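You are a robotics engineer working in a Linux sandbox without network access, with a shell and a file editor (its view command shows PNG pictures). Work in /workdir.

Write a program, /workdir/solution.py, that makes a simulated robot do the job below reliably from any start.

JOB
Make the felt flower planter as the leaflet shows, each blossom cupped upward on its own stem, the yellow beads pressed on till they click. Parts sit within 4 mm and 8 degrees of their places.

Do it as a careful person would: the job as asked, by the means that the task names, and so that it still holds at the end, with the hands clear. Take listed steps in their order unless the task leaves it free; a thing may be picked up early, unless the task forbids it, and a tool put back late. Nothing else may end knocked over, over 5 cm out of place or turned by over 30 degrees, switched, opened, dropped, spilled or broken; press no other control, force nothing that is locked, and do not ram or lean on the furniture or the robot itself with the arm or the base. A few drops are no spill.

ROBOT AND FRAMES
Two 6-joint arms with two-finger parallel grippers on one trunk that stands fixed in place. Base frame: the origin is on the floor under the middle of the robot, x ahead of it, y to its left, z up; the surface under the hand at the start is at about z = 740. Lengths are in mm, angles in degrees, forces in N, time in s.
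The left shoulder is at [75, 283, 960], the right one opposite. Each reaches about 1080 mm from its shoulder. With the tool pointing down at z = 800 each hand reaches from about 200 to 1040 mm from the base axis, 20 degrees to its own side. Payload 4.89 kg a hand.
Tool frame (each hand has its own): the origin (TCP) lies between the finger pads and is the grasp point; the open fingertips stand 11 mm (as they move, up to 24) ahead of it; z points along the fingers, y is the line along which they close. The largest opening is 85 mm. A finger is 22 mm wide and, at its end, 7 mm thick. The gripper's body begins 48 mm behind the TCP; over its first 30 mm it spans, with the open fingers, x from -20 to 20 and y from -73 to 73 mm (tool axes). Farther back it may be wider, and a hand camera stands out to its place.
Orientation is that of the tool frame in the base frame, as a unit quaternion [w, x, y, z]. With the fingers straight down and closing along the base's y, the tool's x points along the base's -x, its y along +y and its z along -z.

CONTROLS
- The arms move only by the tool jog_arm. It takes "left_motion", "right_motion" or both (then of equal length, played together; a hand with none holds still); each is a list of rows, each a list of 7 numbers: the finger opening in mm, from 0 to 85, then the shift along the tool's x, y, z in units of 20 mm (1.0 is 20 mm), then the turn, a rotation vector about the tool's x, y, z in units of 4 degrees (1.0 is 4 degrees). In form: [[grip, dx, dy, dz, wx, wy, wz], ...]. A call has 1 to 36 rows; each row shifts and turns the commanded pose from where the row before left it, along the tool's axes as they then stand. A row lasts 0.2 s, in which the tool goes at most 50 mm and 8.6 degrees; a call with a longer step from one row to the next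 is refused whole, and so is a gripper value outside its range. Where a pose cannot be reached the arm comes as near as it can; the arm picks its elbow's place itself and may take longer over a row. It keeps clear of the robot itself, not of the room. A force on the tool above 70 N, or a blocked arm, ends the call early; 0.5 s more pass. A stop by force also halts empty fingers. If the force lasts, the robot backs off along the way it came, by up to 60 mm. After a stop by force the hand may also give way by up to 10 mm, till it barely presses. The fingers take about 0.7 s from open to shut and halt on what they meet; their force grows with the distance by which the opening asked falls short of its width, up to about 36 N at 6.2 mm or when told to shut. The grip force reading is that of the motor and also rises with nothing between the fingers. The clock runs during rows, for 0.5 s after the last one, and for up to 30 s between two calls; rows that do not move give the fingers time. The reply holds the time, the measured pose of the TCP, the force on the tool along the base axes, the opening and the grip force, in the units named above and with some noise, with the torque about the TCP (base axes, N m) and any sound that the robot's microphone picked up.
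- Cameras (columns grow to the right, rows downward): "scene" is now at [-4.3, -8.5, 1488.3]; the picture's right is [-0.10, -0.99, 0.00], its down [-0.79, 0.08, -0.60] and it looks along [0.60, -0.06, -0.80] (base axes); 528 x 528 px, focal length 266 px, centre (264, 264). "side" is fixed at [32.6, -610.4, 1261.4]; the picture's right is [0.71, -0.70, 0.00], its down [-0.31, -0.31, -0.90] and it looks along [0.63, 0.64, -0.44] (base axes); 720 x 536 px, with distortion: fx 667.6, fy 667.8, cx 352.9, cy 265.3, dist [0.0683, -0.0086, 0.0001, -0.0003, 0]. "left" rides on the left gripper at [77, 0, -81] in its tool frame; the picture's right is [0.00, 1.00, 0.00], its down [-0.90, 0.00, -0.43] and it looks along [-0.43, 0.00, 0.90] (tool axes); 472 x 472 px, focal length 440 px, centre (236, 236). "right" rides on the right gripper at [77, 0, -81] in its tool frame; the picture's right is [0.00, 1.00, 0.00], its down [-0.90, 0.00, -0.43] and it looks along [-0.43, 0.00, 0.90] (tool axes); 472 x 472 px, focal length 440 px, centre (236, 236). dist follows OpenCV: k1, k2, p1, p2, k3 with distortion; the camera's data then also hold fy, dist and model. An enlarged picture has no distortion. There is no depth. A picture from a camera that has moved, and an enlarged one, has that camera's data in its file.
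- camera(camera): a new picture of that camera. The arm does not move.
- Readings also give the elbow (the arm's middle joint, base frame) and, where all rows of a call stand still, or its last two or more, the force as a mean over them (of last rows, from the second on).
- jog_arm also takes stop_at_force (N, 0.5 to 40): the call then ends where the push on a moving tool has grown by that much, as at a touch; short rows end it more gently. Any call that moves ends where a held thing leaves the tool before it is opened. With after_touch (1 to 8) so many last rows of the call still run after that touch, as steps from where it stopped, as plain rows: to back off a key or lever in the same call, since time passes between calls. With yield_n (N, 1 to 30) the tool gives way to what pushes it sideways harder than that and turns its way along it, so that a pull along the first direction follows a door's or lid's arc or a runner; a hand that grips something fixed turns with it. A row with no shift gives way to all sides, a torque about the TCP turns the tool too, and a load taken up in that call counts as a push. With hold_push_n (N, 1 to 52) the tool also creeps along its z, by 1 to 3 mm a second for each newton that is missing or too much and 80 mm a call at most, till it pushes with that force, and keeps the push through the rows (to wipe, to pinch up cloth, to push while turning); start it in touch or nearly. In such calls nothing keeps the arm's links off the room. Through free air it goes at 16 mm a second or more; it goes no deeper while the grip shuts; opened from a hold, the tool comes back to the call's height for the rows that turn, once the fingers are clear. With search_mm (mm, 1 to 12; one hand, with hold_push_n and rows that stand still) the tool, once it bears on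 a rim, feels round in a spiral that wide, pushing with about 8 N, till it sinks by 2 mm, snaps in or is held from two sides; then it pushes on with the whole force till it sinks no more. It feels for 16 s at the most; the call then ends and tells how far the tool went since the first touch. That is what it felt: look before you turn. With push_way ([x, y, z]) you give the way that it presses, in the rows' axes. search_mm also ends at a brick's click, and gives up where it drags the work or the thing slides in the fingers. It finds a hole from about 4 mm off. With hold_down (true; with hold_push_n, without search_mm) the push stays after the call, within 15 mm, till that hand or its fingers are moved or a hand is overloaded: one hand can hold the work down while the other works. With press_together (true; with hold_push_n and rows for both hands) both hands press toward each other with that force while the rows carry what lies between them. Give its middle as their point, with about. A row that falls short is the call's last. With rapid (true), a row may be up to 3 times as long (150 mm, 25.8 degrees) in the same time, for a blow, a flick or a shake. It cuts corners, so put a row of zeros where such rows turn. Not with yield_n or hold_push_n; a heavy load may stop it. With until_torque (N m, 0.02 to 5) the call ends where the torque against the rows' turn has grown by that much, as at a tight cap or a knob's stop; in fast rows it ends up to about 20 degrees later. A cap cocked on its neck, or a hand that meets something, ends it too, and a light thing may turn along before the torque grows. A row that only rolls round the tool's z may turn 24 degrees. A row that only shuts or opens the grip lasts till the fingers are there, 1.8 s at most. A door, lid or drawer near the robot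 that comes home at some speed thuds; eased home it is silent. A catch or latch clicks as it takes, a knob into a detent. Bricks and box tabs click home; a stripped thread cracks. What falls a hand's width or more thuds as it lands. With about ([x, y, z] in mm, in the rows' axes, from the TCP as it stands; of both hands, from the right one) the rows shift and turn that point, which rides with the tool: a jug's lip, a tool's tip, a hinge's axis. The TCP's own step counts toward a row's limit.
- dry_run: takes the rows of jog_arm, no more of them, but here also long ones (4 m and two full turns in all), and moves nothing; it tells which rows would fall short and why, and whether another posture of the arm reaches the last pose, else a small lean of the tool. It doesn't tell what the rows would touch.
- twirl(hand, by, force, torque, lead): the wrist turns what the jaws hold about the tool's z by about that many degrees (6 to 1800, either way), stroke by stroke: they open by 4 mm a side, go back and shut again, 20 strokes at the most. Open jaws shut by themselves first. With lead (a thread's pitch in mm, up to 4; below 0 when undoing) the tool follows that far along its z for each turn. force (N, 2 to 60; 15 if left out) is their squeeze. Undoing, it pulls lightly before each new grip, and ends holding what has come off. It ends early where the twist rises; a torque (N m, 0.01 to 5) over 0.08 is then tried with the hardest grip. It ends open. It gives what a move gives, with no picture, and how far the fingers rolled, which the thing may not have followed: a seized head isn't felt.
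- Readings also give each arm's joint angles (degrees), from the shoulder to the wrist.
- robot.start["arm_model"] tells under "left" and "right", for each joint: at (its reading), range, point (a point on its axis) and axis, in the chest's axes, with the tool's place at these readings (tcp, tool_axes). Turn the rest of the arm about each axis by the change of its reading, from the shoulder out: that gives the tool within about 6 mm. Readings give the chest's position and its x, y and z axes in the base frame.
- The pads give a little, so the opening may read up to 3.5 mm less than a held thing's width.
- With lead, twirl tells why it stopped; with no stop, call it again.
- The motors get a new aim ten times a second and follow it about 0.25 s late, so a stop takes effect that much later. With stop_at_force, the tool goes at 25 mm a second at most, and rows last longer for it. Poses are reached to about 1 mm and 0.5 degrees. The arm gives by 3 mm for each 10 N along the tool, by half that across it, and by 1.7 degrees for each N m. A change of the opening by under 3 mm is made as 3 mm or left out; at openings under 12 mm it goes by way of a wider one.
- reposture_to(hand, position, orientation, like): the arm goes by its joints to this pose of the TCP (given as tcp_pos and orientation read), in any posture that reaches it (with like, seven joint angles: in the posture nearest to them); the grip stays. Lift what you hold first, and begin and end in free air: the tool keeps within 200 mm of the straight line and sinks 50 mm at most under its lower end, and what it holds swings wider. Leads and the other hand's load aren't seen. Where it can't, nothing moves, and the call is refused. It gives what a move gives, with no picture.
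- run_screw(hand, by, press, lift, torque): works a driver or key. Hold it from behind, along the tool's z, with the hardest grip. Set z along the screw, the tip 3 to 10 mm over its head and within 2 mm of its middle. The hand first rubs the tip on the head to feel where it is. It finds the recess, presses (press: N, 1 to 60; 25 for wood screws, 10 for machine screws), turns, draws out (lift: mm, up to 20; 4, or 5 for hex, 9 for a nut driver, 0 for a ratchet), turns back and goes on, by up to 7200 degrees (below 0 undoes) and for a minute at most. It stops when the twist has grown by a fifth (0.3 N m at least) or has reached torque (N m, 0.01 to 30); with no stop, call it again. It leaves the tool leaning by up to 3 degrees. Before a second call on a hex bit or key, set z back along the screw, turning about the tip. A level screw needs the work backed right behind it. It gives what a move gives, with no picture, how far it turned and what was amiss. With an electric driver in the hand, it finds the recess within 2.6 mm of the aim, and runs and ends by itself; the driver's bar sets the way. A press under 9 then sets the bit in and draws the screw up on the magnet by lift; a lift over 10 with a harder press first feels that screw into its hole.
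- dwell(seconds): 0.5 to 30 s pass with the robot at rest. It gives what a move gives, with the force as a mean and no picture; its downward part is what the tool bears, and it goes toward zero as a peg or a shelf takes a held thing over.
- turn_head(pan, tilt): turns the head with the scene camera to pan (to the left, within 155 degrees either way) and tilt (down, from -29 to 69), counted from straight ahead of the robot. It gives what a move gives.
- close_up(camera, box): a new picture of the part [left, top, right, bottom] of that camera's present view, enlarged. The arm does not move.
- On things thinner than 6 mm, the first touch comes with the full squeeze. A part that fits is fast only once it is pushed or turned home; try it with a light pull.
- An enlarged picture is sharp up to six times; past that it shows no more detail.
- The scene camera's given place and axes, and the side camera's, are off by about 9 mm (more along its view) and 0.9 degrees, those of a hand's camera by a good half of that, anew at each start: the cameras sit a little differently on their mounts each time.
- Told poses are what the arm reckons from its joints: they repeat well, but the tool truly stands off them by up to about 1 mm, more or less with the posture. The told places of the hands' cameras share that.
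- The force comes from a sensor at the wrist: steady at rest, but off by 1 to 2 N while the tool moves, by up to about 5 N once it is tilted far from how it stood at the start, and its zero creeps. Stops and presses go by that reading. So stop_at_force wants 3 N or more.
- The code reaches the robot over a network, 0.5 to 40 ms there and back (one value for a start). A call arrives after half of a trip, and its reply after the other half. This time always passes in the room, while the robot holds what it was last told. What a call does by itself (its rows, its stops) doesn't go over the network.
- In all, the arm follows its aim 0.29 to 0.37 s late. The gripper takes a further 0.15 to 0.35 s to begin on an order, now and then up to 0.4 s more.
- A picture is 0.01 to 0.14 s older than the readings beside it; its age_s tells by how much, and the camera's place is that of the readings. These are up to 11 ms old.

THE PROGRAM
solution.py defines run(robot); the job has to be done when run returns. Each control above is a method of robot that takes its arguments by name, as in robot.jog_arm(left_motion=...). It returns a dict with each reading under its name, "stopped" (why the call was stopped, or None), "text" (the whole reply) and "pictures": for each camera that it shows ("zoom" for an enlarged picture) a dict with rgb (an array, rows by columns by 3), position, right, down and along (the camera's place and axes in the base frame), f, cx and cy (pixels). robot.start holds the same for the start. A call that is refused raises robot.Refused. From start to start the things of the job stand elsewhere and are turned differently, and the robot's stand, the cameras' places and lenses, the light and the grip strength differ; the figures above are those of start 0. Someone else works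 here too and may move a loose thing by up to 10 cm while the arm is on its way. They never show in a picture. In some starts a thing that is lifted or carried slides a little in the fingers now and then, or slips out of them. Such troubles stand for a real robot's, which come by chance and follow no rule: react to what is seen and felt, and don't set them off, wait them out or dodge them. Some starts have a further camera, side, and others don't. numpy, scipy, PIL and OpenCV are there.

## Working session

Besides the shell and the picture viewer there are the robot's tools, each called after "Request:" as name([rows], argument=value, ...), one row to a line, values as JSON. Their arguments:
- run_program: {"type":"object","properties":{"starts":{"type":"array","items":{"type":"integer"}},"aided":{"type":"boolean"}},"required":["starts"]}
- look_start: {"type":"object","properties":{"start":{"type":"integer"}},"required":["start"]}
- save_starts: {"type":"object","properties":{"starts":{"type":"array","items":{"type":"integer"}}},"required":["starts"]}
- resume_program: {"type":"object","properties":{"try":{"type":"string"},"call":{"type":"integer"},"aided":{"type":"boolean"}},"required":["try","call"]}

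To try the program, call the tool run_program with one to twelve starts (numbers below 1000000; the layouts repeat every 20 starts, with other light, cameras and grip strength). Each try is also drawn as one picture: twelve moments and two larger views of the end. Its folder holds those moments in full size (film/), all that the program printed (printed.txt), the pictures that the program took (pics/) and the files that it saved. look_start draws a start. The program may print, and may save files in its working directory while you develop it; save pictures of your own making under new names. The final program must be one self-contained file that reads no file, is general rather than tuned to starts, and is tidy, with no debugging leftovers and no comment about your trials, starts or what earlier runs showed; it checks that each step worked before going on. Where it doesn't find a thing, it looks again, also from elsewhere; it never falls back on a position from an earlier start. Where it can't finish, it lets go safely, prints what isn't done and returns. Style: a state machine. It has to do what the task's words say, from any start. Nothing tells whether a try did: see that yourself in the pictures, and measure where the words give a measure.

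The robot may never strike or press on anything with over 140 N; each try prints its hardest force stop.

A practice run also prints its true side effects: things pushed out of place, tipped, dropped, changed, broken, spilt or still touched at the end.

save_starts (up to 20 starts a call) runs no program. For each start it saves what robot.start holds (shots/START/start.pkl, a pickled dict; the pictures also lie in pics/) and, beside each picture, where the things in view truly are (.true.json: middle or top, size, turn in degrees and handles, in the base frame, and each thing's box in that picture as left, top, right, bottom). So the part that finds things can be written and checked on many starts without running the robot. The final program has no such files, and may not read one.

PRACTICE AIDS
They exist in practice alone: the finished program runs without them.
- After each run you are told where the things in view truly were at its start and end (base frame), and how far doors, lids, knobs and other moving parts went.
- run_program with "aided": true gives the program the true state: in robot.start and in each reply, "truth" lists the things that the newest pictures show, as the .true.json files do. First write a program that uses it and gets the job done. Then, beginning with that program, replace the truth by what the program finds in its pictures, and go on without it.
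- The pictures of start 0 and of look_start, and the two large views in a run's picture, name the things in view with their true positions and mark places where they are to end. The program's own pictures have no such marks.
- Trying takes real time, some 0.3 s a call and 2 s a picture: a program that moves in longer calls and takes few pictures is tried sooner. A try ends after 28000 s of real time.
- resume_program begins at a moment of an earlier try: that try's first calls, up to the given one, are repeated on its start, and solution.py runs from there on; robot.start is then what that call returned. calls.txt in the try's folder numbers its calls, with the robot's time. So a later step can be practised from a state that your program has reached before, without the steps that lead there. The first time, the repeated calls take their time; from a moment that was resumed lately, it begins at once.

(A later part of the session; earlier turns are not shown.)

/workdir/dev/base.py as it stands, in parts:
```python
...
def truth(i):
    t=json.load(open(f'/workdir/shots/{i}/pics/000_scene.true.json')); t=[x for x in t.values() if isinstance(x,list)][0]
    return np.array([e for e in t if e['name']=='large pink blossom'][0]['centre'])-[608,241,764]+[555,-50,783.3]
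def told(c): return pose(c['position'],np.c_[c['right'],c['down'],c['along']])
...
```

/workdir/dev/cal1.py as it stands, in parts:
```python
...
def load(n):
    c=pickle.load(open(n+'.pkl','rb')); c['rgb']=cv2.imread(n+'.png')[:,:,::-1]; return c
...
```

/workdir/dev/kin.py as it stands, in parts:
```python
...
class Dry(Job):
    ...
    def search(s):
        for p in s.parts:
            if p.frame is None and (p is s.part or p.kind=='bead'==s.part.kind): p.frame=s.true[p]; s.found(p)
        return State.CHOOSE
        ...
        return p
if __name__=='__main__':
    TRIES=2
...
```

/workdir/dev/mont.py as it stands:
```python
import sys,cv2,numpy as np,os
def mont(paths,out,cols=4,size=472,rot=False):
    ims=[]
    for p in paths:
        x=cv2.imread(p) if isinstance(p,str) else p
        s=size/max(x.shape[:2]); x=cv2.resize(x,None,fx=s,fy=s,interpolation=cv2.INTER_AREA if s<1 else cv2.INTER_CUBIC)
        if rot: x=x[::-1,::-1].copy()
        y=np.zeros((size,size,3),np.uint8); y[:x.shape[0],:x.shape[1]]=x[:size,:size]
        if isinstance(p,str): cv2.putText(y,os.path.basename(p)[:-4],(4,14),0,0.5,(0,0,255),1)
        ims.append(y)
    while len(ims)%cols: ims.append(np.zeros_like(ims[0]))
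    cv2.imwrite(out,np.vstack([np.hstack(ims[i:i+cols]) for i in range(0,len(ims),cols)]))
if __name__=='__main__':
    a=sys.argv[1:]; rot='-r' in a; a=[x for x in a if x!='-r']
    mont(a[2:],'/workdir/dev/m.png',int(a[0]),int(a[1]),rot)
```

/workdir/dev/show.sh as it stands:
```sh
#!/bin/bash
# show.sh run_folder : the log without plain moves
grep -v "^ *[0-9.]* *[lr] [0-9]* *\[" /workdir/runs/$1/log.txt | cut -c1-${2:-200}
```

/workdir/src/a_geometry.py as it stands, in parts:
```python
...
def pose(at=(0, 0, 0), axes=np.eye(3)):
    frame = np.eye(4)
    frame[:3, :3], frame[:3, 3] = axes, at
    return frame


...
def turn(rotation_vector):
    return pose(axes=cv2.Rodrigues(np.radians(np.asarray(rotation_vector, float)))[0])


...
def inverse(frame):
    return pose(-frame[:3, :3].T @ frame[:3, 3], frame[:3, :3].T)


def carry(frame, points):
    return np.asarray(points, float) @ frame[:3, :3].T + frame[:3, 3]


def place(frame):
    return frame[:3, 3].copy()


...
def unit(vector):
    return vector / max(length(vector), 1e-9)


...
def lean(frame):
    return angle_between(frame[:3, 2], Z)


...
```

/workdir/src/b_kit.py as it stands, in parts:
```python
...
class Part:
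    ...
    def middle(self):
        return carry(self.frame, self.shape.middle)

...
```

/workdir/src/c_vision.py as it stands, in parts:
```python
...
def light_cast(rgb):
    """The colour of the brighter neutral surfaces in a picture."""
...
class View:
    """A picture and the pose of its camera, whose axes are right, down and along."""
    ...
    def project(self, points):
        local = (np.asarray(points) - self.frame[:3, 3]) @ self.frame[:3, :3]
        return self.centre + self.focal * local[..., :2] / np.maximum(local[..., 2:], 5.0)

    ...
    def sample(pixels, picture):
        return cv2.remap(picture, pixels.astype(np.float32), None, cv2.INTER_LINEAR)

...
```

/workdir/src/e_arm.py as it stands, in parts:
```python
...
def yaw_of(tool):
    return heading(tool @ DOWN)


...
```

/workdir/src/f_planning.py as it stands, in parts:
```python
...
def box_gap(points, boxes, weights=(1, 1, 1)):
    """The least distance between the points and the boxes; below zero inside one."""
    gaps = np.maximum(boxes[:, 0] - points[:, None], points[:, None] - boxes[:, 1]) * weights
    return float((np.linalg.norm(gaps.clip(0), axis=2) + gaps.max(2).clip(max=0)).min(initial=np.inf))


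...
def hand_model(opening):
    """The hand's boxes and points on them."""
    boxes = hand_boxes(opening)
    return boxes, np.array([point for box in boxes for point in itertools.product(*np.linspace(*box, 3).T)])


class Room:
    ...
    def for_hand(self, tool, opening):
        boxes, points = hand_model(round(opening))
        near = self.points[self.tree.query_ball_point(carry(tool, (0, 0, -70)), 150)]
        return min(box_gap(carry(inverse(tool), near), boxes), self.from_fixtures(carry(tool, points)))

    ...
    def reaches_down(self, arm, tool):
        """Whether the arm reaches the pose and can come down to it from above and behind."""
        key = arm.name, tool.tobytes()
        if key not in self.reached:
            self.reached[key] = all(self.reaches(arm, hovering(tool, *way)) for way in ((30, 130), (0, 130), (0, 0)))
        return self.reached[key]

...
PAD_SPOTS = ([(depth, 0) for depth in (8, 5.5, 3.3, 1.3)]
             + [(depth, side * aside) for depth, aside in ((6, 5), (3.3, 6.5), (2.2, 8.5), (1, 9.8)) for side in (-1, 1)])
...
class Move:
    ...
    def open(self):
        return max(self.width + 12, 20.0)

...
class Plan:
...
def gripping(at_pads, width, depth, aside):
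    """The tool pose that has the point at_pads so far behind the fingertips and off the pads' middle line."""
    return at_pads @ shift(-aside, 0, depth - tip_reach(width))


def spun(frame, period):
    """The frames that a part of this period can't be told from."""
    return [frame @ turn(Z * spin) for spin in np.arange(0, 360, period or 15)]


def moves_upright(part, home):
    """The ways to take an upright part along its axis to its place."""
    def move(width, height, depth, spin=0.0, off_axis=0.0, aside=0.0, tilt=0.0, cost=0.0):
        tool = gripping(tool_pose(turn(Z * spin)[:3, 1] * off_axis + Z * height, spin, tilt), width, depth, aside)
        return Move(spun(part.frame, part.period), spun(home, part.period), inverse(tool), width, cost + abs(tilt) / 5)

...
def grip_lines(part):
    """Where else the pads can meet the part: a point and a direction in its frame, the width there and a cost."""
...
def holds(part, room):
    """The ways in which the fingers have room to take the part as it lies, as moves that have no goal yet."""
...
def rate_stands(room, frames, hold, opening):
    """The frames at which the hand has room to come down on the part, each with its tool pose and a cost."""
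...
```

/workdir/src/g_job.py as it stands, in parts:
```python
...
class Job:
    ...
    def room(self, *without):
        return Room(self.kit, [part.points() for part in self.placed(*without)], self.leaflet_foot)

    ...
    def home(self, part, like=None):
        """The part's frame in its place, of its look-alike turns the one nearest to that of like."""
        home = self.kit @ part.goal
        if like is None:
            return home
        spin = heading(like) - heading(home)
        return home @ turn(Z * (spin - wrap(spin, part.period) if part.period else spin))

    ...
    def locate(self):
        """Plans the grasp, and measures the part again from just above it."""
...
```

```bash
cd /workdir; r=runs/015_start0; python3 dev/mont.py 4 400 $r/197_verify.jpg $r/208_aim.jpg $r/210_verify.jpg $r/220_verify.jpg; cp dev/m.png dev/m1.png; python3 - <<'EOF'
import cv2,numpy as np
r='/workdir/runs/015_start0/'
a=cv2.imread('/workdir/dev/m1.png'); b=np.hstack([cv2.imread(r+'103_loose.jpg')[:,:944],cv2.imread(r+'193_loose.jpg')[:,:944]]); b=cv2.resize(b,(1600,400),interpolation=cv2.INTER_AREA)
cv2.imwrite('/workdir/dev/m.png',np.vstack([a,b]))
EOF
dev/show.sh 015_start4 170 | awk '/DROP small pink/{f=1} f{print; n++} n>62{exit}' | grep -v "CHOOSE\|PICK\|stop_at"
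```

```text
  684.6    DROP small pink blossom of flower 3 [ 635.48 -175.17  918.55]
  687.1 RECOVER small pink blossom of flower 3 cpu 101
  689.9 SEARCH small pink blossom of flower 3 cpu 101
  693.0    examine small pink blossom of flower 3 [ 703.8  -180.65  749.05] area 2676
  702.3    loose 284 share 0.85 n 847
  702.3    -> True [ 634.28 -178.2   896.51] axis [-0.    0.06  1.  ]
  709.4 VERIFY large white blossom of flower 4 cpu 105
  709.4    fit 285_verify share 0.77 n 415 d [ 1.2  -2.55  1.97] rot [11.48  6.42  0.27] at [ 624.61 -158.26  894.44]
  709.4 LOCATE large white blossom of flower 4 cpu 106
  709.4    plan right home True width 54.6 cost 3.8 pick yaw -72 tilt 13 put yaw -72 tilt 0 lean 13->0 foot 188.0
  712.9    fit 287_locate share 0.78 n 449 d [-0.22 -0.42  0.09] rot [-0.34  0.17  0.04] at [ 624.39 -158.68  894.53]
  719.5 AIM large white blossom of flower 4 cpu 106
  720.8    fit 288_aim share 0.75 n 424 d [ 0.78 -0.24  0.35] rot [-0.4  -0.59  0.08] at [ 631.1  -180.72  937.94]
  720.8    fit 289_aim share 0.92 n 121 d [ 0.   -0.01 -0.08] rot [ 0.14 -0.    0.  ] at [ 622.79 -154.91  880.46]
  720.8 INSERT large white blossom of flower 4 cpu 106
  728.6 VERIFY large white blossom of flower 4 cpu 106
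  728.6    fit 290_verify share 0.76 n 441 d [ 1.63 -2.95  0.86] rot [ 4.63  2.7  -0.06] at [ 624.68 -158.01  893.45]
  728.6 LOCATE large white blossom of flower 4 cpu 107
  728.6    plan right home True width 54.6 cost 3.5 pick yaw -72 tilt 5 put yaw -72 tilt 0 lean 5->0 foot 188.0
  730.1    fit 292_locate share 0.76 n 454 d [ 0.02  0.02 -0.02] rot [-0.    0.05  0.06] at [ 624.7  -157.99  893.43]
  736.1 AIM large white blossom of flower 4 cpu 107
  737.1    fit 293_aim share 0.76 n 421 d [-0.16 -0.26  0.05] rot [ 0.2  -0.11 -0.07] at [ 631.33 -182.42  939.13]
  737.1    fit 294_aim share 0.91 n 131 d [ 0.02 -0.01 -0.07] rot [ 1.55  0.65 -0.  ] at [ 624.14 -157.8   880.43]
  737.1 INSERT large white blossom of flower 4 cpu 107
  746.8 VERIFY large white blossom of flower 4 cpu 107
  746.8    fit 295_verify share 0.67 n 441 d [ 1.94 -2.99  0.55] rot [5.37 1.27 0.01] at [ 624.85 -158.12  893.14]
  746.8 LOCATE large white blossom of flower 4 cpu 108
  746.8    plan right home True width 54.6 cost 3.9 pick yaw -72 tilt 6 put yaw -72 tilt 0 lean 6->0 foot 188.0
  748.3    fit 297_locate share 0.68 n 453 d [-0.21  0.17 -0.11] rot [-0.15 -0.04  0.1 ] at [ 624.64 -157.95  893.03]
  754.7 AIM large white blossom of flower 4 cpu 108
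  755.8    fit 298_aim share 0.66 n 419 d [ 0.04 -0.23 -0.2 ] rot [-0.03 -0.2   0.33] at [ 632.14 -181.52  938.82]
  755.8    fit 299_aim share 0.90 n 129 d [ 0.02 -0.02 -0.1 ] rot [1.23 0.7  0.  ] at [ 624.24 -157.16  880.41]
  755.8 INSERT large white blossom of flower 4 cpu 108
  763.8 VERIFY large white blossom of flower 4 cpu 108
  763.8    fit 300_verify share 0.67 n 441 d [ 1.3  -3.19  0.85] rot [ 6.38  1.4  -0.16] at [ 624.23 -158.43  893.42]
  763.8 LOCATE large white blossom of flower 4 cpu 108
  763.8    plan right home True width 54.6 cost 4.3 pick yaw -72 tilt 7 put yaw -72 tilt 0 lean 7->0 foot 188.0
  765.3    fit 302_locate share 0.70 n 453 d [-0.16 -0.18 -0.16] rot [-0.15 -0.23  0.26] at [ 624.06 -158.61  893.27]
  771.4 AIM large white blossom of flower 4 cpu 109
  772.5    fit 303_aim share 0.64 n 424 d [-0.31 -0.29  0.25] rot [ 0.11 -1.17  0.31] at [ 630.83 -181.68  937.96]
  772.5    fit 304_aim share 0.88 n 129 d [ 0.   -0.01 -0.09] rot [ 1.49  0.23 -0.  ] at [ 623.27 -157.67  880.42]
  772.5 INSERT large white blossom of flower 4 cpu 109
  780.1 VERIFY large white blossom of flower 4 cpu 109
  780.1    fit 305_verify share 0.63 n 440 d [ 0.68 -3.06  0.45] rot [ 5.04  1.19 -0.63] at [ 623.58 -158.17  893.04]
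  780.1 LOCATE large white blossom of flower 4 cpu 110
  780.1    plan right home True width 54.6 cost 3.7 pick yaw -73 tilt 5 put yaw -72 tilt 0 lean 5->0 foot 188.0
  781.7    fit 307_locate share 0.78 n 454 d [0.1  0.46 0.23] rot [-0.99 -0.33  0.26] at [ 623.68 -157.7   893.28]
```

View /workdir/dev/m.png

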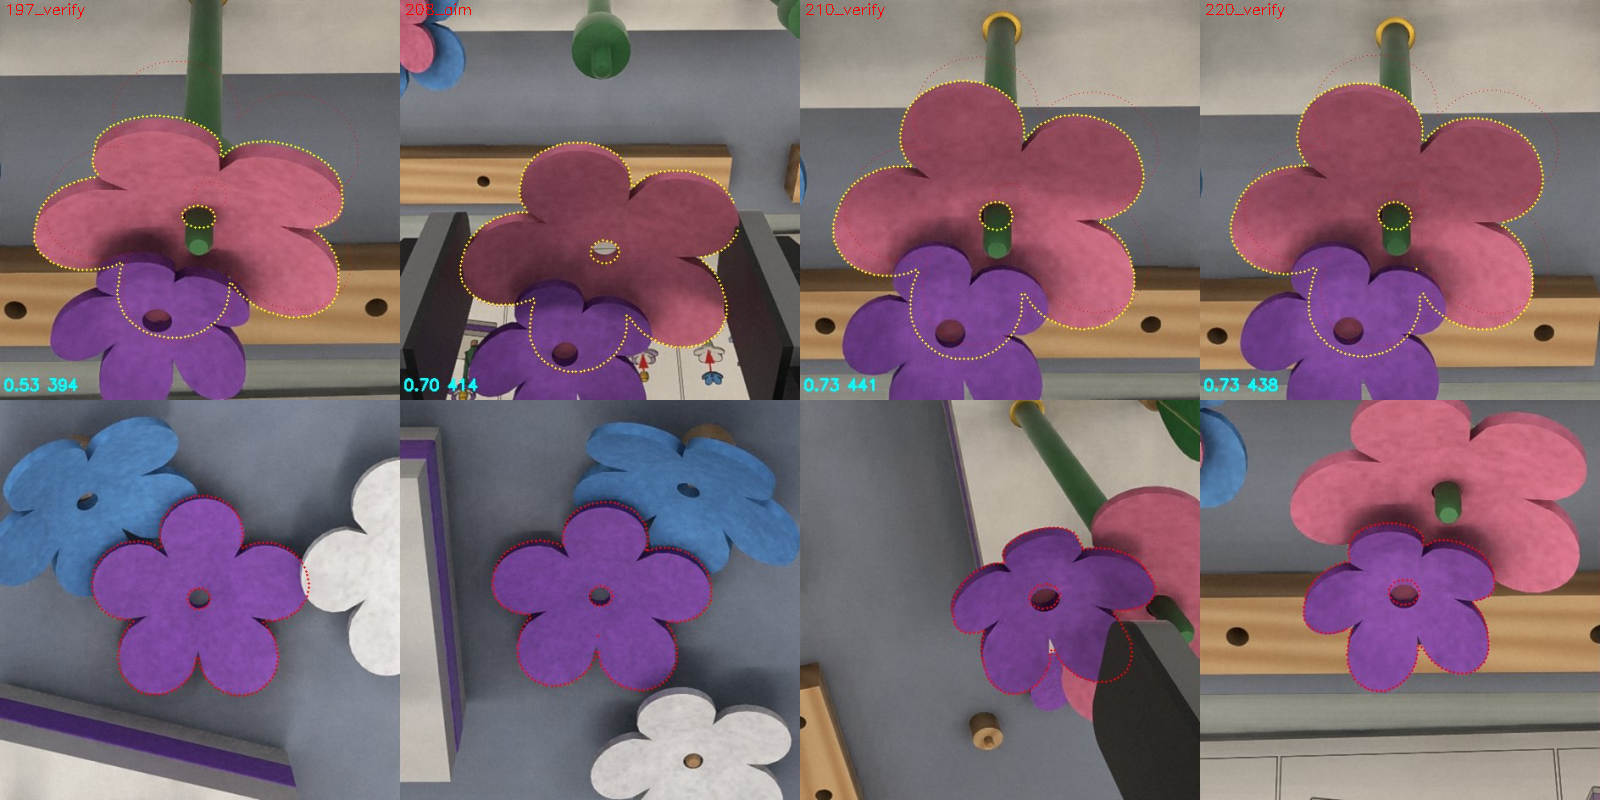

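```bash
cd /workdir; dev/show.sh 015_start4 150 | awk '/DROP leaf of flower 4/{f=1} f{print; n++} n>150{exit}' | grep -v "CHOOSE\|PICK\|stop_at\|RECOVER" | awk '/fit .*aim/{k++; if(k%9!=1) next} {print}' | head -60
```

```text
  246.4    DROP leaf of flower 4 [ 677.07 -141.97  787.95]
  251.5 SEARCH leaf of flower 4 cpu 28
  255.0    examine leaf of flower 4 [705.04 -95.12 749.05] area 735
  264.5    loose 083 share 0.89 n 873
  264.5    -> True [ 699.96 -106.51  754.14] axis [ 0.24  0.97 -0.09]
  264.5 LOCATE leaf of flower 4 cpu 33
  264.5    plan right home False width 12.0 cost 16.8 pick yaw 76 tilt 0 put yaw 90 tilt 0 lean 95->95 foot 188.0
  272.3    fit 085_locate share 0.95 n 280 d [ 0.44 -0.04 -0.11] rot [-0.51 -0.84  0.17] at [ 700.4  -106.56  754.02]
  278.4 SET_DOWN leaf of flower 4 cpu 35
  286.8 SEARCH leaf of flower 4 cpu 35
  290.3    examine leaf of flower 4 [471.22 -78.64 740.05] area 705
  299.9    loose 093 share 0.80 n 871
  299.9    -> True [469.27 -89.12 745.57] axis [-0.02  1.   -0.09]
  299.9 LOCATE leaf of flower 4 cpu 39
  299.9    plan right home False width 12.0 cost 10.8 pick yaw 91 tilt 0 put yaw 90 tilt 0 lean 95->95 foot 188.0
  311.0    fit 095_locate share 0.97 n 280 d [ 0.36 -0.42 -0.37] rot [-0.21  0.52  0.26] at [469.63 -89.54 745.21]
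  317.1 SET_DOWN leaf of flower 4 cpu 42
  322.8 SEARCH leaf of flower 4 cpu 42
  326.3    examine leaf of flower 4 [472.11 -77.86 740.05] area 694
  335.9    loose 103 share 0.85 n 863
  335.9    -> True [470.07 -89.35 745.34] axis [ 0.01  1.   -0.08]
  335.9 LOCATE leaf of flower 4 cpu 46
  335.9    plan right home False width 12.0 cost 10.3 pick yaw 90 tilt 0 put yaw 90 tilt 0 lean 95->95 foot 188.0
  343.8    fit 105_locate share 0.98 n 279 d [ 0.1  -0.1  -0.24] rot [-0.48  0.82 -0.11] at [470.17 -89.45 745.09]
  349.8 SET_DOWN leaf of flower 4 cpu 48
  355.5 SEARCH leaf of flower 4 cpu 49
  359.1    examine leaf of flower 4 [429.87 -78.08 740.05] area 711
  368.4    loose 113 share 0.64 n 873
  368.4    -> True [428.11 -89.32 745.78] axis [ 0.04  0.99 -0.12]
  368.4 LOCATE leaf of flower 4 cpu 53
  368.4    plan right home True width 24.5 cost 16.2 pick yaw 86 tilt 62 put yaw -0 tilt 35 lean 97->0 foot 188.0
  376.8    fit 115_locate share 0.97 n 317 d [ 0.27  0.13 -0.47] rot [2.41 0.2  1.08] at [428.39 -89.19 745.31]
  382.9 AIM leaf of flower 4 cpu 55
  388.5    fit 116_aim share 0.32 n 315 d [-0.55  0.95 -0.  ] rot [-0.21 -0.26 -2.05] at [ 593.52 -153.63  833.08]
  388.5    fit 125_aim share 0.14 n 321 d [-2.72  0.   -0.01] rot [-0.86 -3.21  3.07] at [ 594.77 -154.39  826.25]
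  388.5    !!! Trouble('it is not seen in the fingers')
  388.5 AIM leaf of flower 4 cpu 58
  393.0    fit 135_aim share 0.30 n 271 d [-0.35  0.99  0.  ] rot [-0.27 -0.75 -2.69] at [ 593.32 -153.66  832.84]
  393.0    fit 144_aim share 0.18 n 266 d [-3.22 -1.14 -0.02] rot [ 1.12 -3.66  1.02] at [ 595.19 -156.32  826.4 ]
  393.0    !!! Trouble('it is not seen in the fingers')
  393.0 AIM leaf of flower 4 cpu 62
  397.3    fit 154_aim share 0.32 n 271 d [-0.37  0.95  0.  ] rot [-0.3  -0.7  -2.62] at [ 593.13 -152.69  832.73]
  397.3    fit 163_aim share 0.21 n 265 d [-4.16  0.58 -0.02] rot [-0.61 -5.05 -0.2 ] at [ 596.12 -153.09  827.06]
  397.3    !!! Trouble('it is not seen in the fingers')
  397.3 AIM leaf of flower 4 cpu 65
  401.4    fit 173_aim share 0.31 n 271 d [-0.31  1.    0.01] rot [-0.27 -0.9  -2.79] at [ 593.2  -153.54  833.13]
  401.4    fit 182_aim share 0.12 n 272 d [-2.68 -0.55 -0.02] rot [ 0.25 -1.26  0.85] at [ 594.01 -155.36  826.04]
  401.4    !!! Trouble('it is not seen in the fingers')
  401.4 AIM leaf of flower 4 cpu 67
  405.2    fit 192_aim share 0.30 n 271 d [-0.35  0.98  0.  ] rot [-0.24 -0.9  -2.68] at [ 593.34 -153.38  832.17]
  405.2    fit 201_aim share 0.16 n 266 d [-2.55 -1.11 -0.  ] rot [ 1.07 -3.62  0.6 ] at [ 594.64 -155.99  825.31]
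```

```bash
cd /workdir; r=runs/015_start4; python3 dev/mont.py 4 400 $r/085_locate.jpg $r/095_locate.jpg $r/115_locate.jpg $r/116_aim.jpg; grep -A14 "376.8 PICK" $r/log.txt | cut -c1-170 | head -9; dev/show.sh 015_start4 150 | awk '/ 405.2 /{f=1} f{print}' | grep -v "CHOOSE\|PICK\|stop_at\|RECOVER\|fit.*aim" | head -24
```

```text
  376.8 PICK leaf of flower 4 cpu 55
  380.3       r 13 {'stop_at_force': 4.0} [427.3 -65.  762.7] yaw 86.9 tilt 62.1 open 36.3 gf 0.0 F [-2.2, 2.6, -2.3] ['stops so far: 1, the hardest at 70 N']
  381.6       r 1  [427.4 -64.9 762.9] yaw 87.2 tilt 62.0 open 20.4 gf 3.3 F [-2.2, 2.3, -2.2] ['stops so far: 1, the hardest at 70 N']
  382.9       r 3  [427.2 -64.9 786.6] yaw 87.2 tilt 62.0 open 20.4 gf 3.9 F [-2.1, 2.4, -2.3] ['stops so far: 1, the hardest at 70 N']
  382.9 AIM leaf of flower 4 cpu 55
  388.5       r 24  [ 573.1 -154.8  855.1] yaw -0.0 tilt 34.8 open 20.4 gf 3.4 F [-0.5, 0.4, -0.7] ['stops so far: 1, the hardest at 70 N']
  388.5    fit 116_aim share 0.32 n 315 d [-0.55  0.95 -0.  ] rot [-0.21 -0.26 -2.05] at [ 593.52 -153.63  833.08]
  388.5    fit 117_aim share 0.37 n 319 d [-8.86  0.23 -0.05] rot [-0.3   2.76  0.3 ] at [ 599.61 -154.44  830.39]
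  388.5    fit 118_aim share 0.33 n 318 d [-1.83  0.96 -0.01] rot [-0.07  6.82 -2.05] at [ 594.31 -153.64  833.49]
  405.2    !!! Trouble('it is not seen in the fingers')
  405.2 SET_DOWN leaf of flower 4 cpu 70
  418.2 SEARCH bead of flower 1 cpu 70
  422.7    examine bead of flower 1 [ 709.6  -222.61  749.05] area 127
  425.9    -> True [ 705.73 -224.18  756.31] axis [0. 0. 1.]
  425.9    examine bead of flower 3 [ 758.9  -220.42  749.05] area 127
  427.5    -> True [ 753.47 -221.98  756.31] axis [0. 0. 1.]
  427.5    examine bead of flower 2 [ 516.32 -276.35  749.05] area 140
  429.9    -> True [ 517.02 -276.2   756.31] axis [0. 0. 1.]
  429.9    examine bead of flower 4 [500.14 -96.09 740.05] area 215
  437.5    -> True [ 501.19 -100.43  747.57] axis [-1.   -0.01 -0.  ]
  437.5 LOCATE bead of flower 4 cpu 74
  437.5    plan right home False width 15.0 cost 14.5 pick yaw 1 tilt 0 put yaw 60 tilt 68 lean 90->22 foot 188.0
  441.7    fit 224_locate share 0.86 n 162 d [-0.2  -0.08  0.29] rot [ 0.04 -0.03 -0.24] at [ 500.99 -100.51  747.86]
  447.3 SET_DOWN bead of flower 4 cpu 76
  456.7 SEARCH bead of flower 4 cpu 77
  460.9    examine bead of flower 4 [435.04 -44.01 740.05] area 116
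  464.0    -> True [432.67 -45.27 747.3 ] axis [0. 0. 1.]
  464.0 LOCATE short stem of flower 1 cpu 77
  464.0    plan left home True width 16.0 cost 4.1 pick yaw -45 tilt 0 put yaw -45 tilt 0 lean 0->0 foot 188.0
  473.4    fit 231_locate share 0.73 n 198 d [-2.15  0.72  0.22] rot [-0.3  -0.41  0.  ] at [737.24 261.41 809.76]
  479.9 AIM short stem of flower 1 cpu 79
  483.3 INSERT short stem of flower 1 cpu 80
  491.9 VERIFY short stem of flower 1 cpu 80
```

View /workdir/dev/m.png

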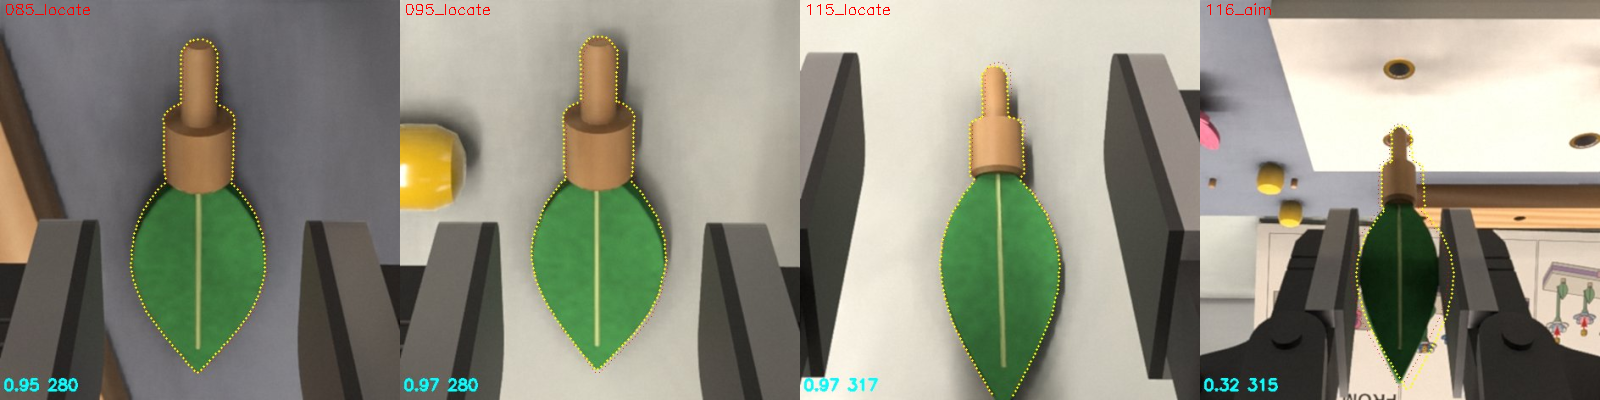

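```bash
cd /workdir/dev; cat >> kin.py <<'EOF'
def load_job(f):
    import re
    d=pickle.load(open(f,'rb')); j=Dry(int(re.search(r'start(\d+)',f).group(1))); j.kit=d['kit']; P=j.parts
    for p,(fr,rests,ls,done,cl) in zip(P,d['parts']):
        p.frame,p.rests,p.last_seen,p.done,p.clicked=fr,rests,ls,done,cl
        if fr is not None: j.true[p]=fr
    j.part=None if d['part'] is None else P[d['part']]
    j.tries=Counter({(None if k is None else P[k]):v for k,v in d['tries'].items()})
    j.arms.sort(key=lambda a:[x['name'] for x in d['arms']].index(a.name))
    for a,x in zip(j.arms,d['arms']):
        a.mount,a.grip,a.cast,a.hold,a.width=x['mount'],x['grip'],x['cast'],x['hold'],x['width']; a.load=None if x['load'] is None else P[x['load']]
        a.move(x['aim'])
    j.verbose=True
    return j
EOF
python3 - <<'EOF'
s=open('/workdir/dev/kin.py').read()
a=s.index("if __name__"); b=s.index("def load_job")
open('/workdir/dev/kin.py','w').write(s[:a]+s[b:]+s[a:b])
EOF
cat > s21.py <<'EOF'
from kin import *
j=load_job('/workdir/runs/015_start4/094_locate.job'); p=j.part; room=j.room(p)
t=time.time(); H=holds(p,room); print(len(H),time.time()-t)
for m in H:
    tool=p.frame@inverse(m.hold)
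    if lean(tool)<150: print(m.width,round(m.cost,1),f'yaw {yaw_of(tool):.0f} tilt {180-lean(tool):.0f}',m.hold[:3,2],[room.reaches_down(a,tool) for a in j.arms], len(list(rate_stands(room,spun(j.home(p),180),m.hold,m.release))))
EOF
python3 s21.py; cat > s22.py <<'EOF'
from base import *
# table's front edge in the kit frame
ims=[]
for i in range(20):
    st=pickle.load(open(f'/workdir/shots/{i}/start.pkl','rb')); pic=st['pictures']['scene']; v=View(pic,told(pic),light_cast(pic['rgb'])); k=truth(i)
    xs,ys=np.arange(400,-450,-4.),np.arange(800,-800,-4.)
    g=np.stack(np.broadcast_arrays(xs[:,None],ys[None],-43.),-1)+k
    im=v.sample(v.project(g),v.rgb).astype(np.uint8)[:,:,::-1].copy()
    for x in(-200,-300): cv2.line(im,(130,int((400-x)/4)),(270,int((400-x)/4)),(0,0,255),1)
    cv2.putText(im,str(i),(4,14),0,.5,(0,0,255),1); ims.append(im)
cv2.imwrite('m.png',np.vstack([np.hstack(ims[i:i+4]) for i in range(0,20,4)]))
EOF
python3 s22.py
```

```text
72 0.6177976131439209
12 5.8 yaw -89 tilt 40 [ 0.82 -0.   -0.57] [True, True] 0
12 6.8 yaw -89 tilt 40 [ 0.82 -0.   -0.57] [True, True] 0
12 10.7 yaw -89 tilt 40 [ 0.82 -0.   -0.57] [True, True] 0
12 5.8 yaw -89 tilt 42 [ 0.68 -0.    0.73] [True, True] 0
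12 6.9 yaw -89 tilt 42 [ 0.68 -0.    0.73] [True, True] 0
12 10.7 yaw -89 tilt 42 [ 0.68 -0.    0.73] [True, True] 0
12 6.0 yaw -89 tilt 52 [ 0.54 -0.    0.84] [True, False] 0
12 7.0 yaw -89 tilt 52 [ 0.54 -0.    0.84] [True, False] 0
12 10.9 yaw -89 tilt 52 [ 0.54 -0.    0.84] [True, False] 0
12 6.2 yaw -89 tilt 62 [ 0.39 -0.    0.92] [True, False] 0
12 7.2 yaw -89 tilt 62 [ 0.39 -0.    0.92] [True, False] 0
12 11.0 yaw -89 tilt 62 [ 0.39 -0.    0.92] [True, False] 0
12 5.8 yaw 91 tilt 40 [-0.7   0.    0.71] [True, True] 0
12 6.8 yaw 91 tilt 40 [-0.7   0.    0.71] [True, True] 0
12 10.7 yaw 91 tilt 40 [-0.7   0.    0.71] [True, True] 0
12 5.8 yaw 91 tilt 42 [-0.8  0.  -0.6] [True, True] 0
12 6.9 yaw 91 tilt 42 [-0.8  0.  -0.6] [True, True] 0
12 10.7 yaw 91 tilt 42 [-0.8  0.  -0.6] [True, True] 0
12 6.0 yaw 91 tilt 52 [-0.69  0.   -0.73] [True, True] 0
12 7.0 yaw 91 tilt 52 [-0.69  0.   -0.73] [True, True] 0
12 10.9 yaw 91 tilt 52 [-0.69  0.   -0.73] [True, True] 0
12 6.2 yaw 91 tilt 62 [-0.55  0.   -0.84] [True, True] 0
12 7.2 yaw 91 tilt 62 [-0.55  0.   -0.84] [True, True] 0
12 11.0 yaw 91 tilt 62 [-0.55  0.   -0.84] [True, True] 0
```

View /workdir/dev/m.png

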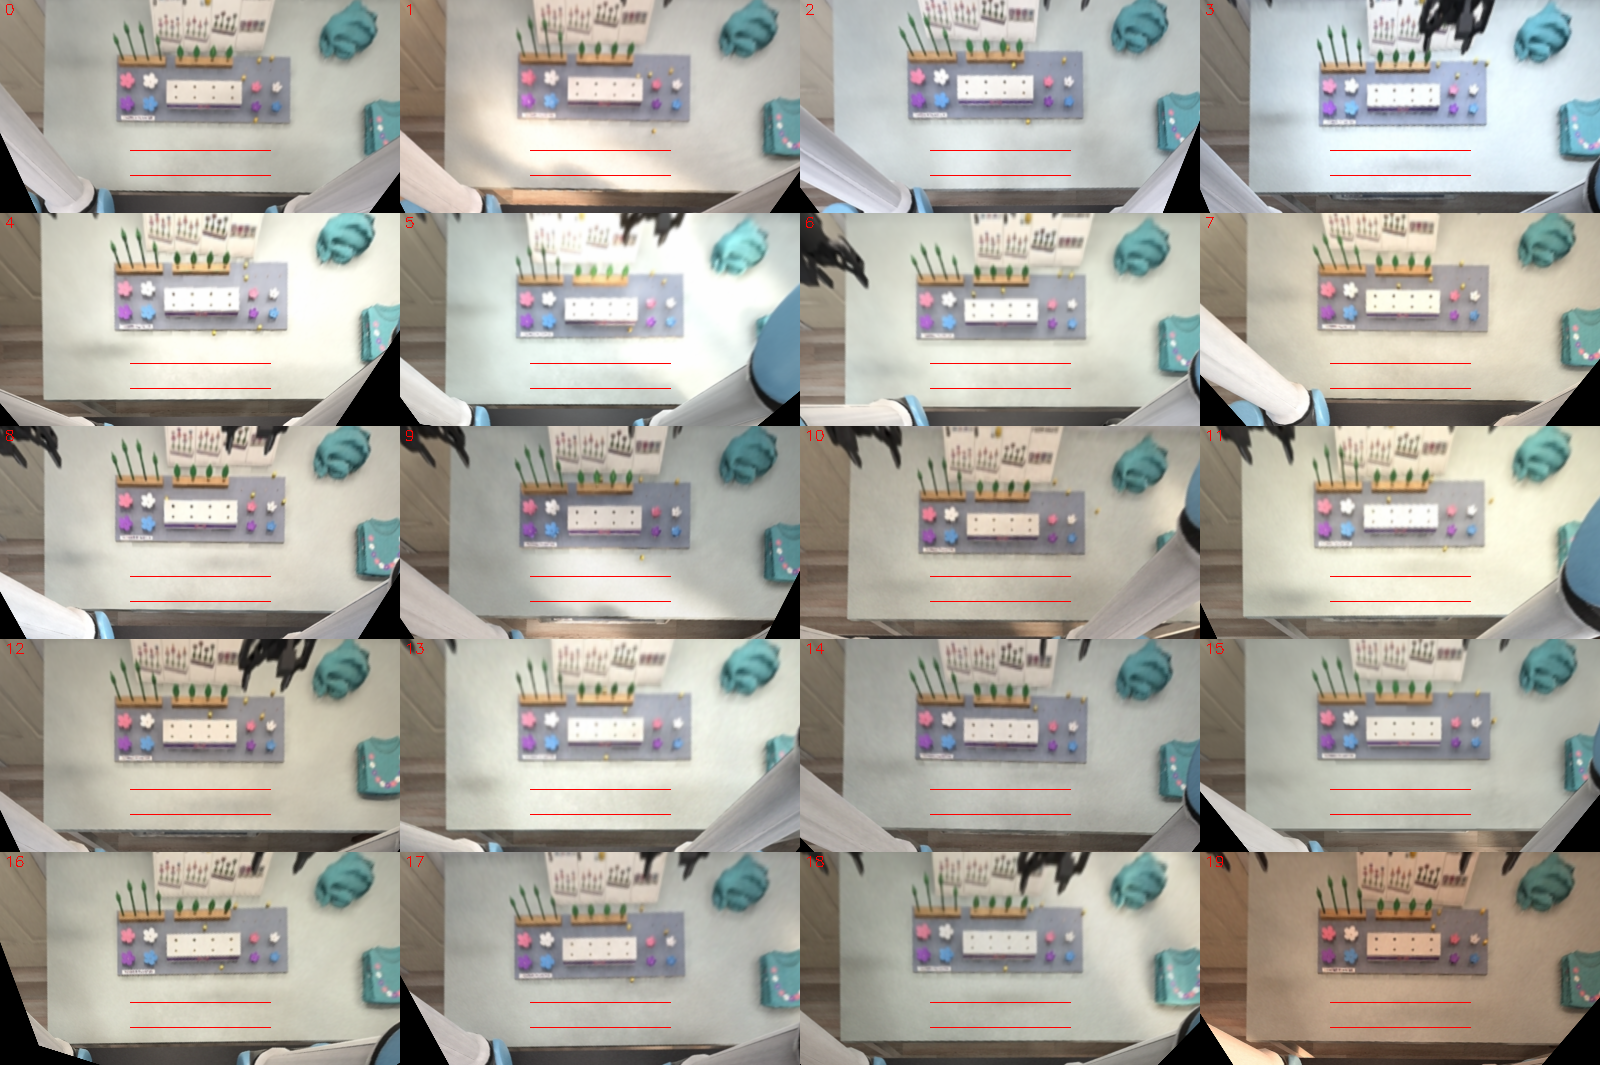

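```bash
cd /workdir/dev; cat > s21.py <<'EOF'
from kin import *
j=load_job('/workdir/runs/015_start4/094_locate.job'); p=j.part; room=j.room(p)
point,way,width,cost=grip_lines(p)[0]; print(carry(p.frame,point)-place(j.kit), p.frame[:3,:3]@way)
for side,tilt in itertools.product((1,-1),(0,42,62)):
    w=side*p.frame[:3,:3]@way; down = unit(np.cross(w, np.cross(w, Z)))
    at_pads = pose(carry(p.frame, point), np.c_[np.cross(w, down), w, down]) @ turn(Y * tilt)
    print(side,tilt,[(round(room.for_hand(t:=gripping(at_pads,width,d,a),width),1),round(room.for_hand(t,width+12),1),round(box_gap(carry(inverse(t)@p.frame,p.shape.points),hand_model(round(width+4))[0]),1)) for d,a in PAD_SPOTS[3::2]])
f=sorted(glob.glob('/workdir/runs/015_start0/*locate.job'))
for x in f:
    d=pickle.load(open(x,'rb'))
    if d['part']==8 and d['parts'][8][1]=='loose': break
j=load_job(x); print(x); p=j.part; room=j.room(p); print(p.middle()-place(j.kit))
for k in range(5):
  for m in moves_upright(p,j.home(p)): print(round(room.for_hand(m.sources[k]@inverse(m.hold),m.open),1),round(room.for_hand(m.sources[k]@inverse(m.hold),m.width+5),1),end=' | ')
  print()
EOF
python3 s21.py | sed 's/np.float64//g'
```

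```text
[-135.72  -30.05  -38.34] [ 0.98  0.   -0.18]
1 0 [(-0.3, -0.5, 1.6), (-11.9, -12.1, 1.6), (-5.2, -5.4, 1.6), (-2.5, -2.7, 1.6), (0.4, 0.2, 1.6)]
1 42 [(-17.6, -18.4, 1.6), (-34.4, -35.2, 1.6), (-31.9, -32.8, 1.6), (-33.2, -34.0, 1.6), (-33.2, -34.0, 1.6)]
1 62 [(-22.5, -24.0, 1.6), (-38.8, -40.3, 1.6), (-38.9, -40.4, 1.6), (-42.0, -43.5, 1.6), (-43.4, -44.9, 1.6)]
-1 0 [(-0.3, -0.5, 1.6), (-11.9, -12.1, 1.6), (-5.2, -5.4, 1.6), (-2.5, -2.7, 1.6), (0.4, 0.2, 1.6)]
-1 42 [(-17.6, -18.4, 1.6), (-34.4, -35.2, 1.6), (-31.9, -32.8, 1.6), (-33.2, -34.0, 1.6), (-33.2, -34.0, 1.6)]
-1 62 [(-22.5, -24.0, 1.6), (-38.8, -40.3, 1.6), (-38.9, -40.4, 1.6), (-42.0, -43.5, 1.6), (-43.4, -44.9, 1.6)]
/workdir/runs/015_start0/108_locate.job
[  3.93 178.38 -28.44]
-3.1 -3.4 | -3.1 -3.4 | -3.1 -2.5 | -3.1 -2.5 | 
-3.7 -3.9 | -3.7 -3.9 | -1.5 -2.6 | -1.5 -2.6 | 
-9.7 -6.3 | -9.7 -6.3 | -9.6 -6.3 | -9.6 -6.3 | 
-3.7 -3.7 | -3.7 -3.7 | -3.7 -3.7 | -3.7 -3.7 | 
-12.4 -9.2 | -12.4 -9.2 | -12.4 -9.2 | -12.4 -9.2 | 
```

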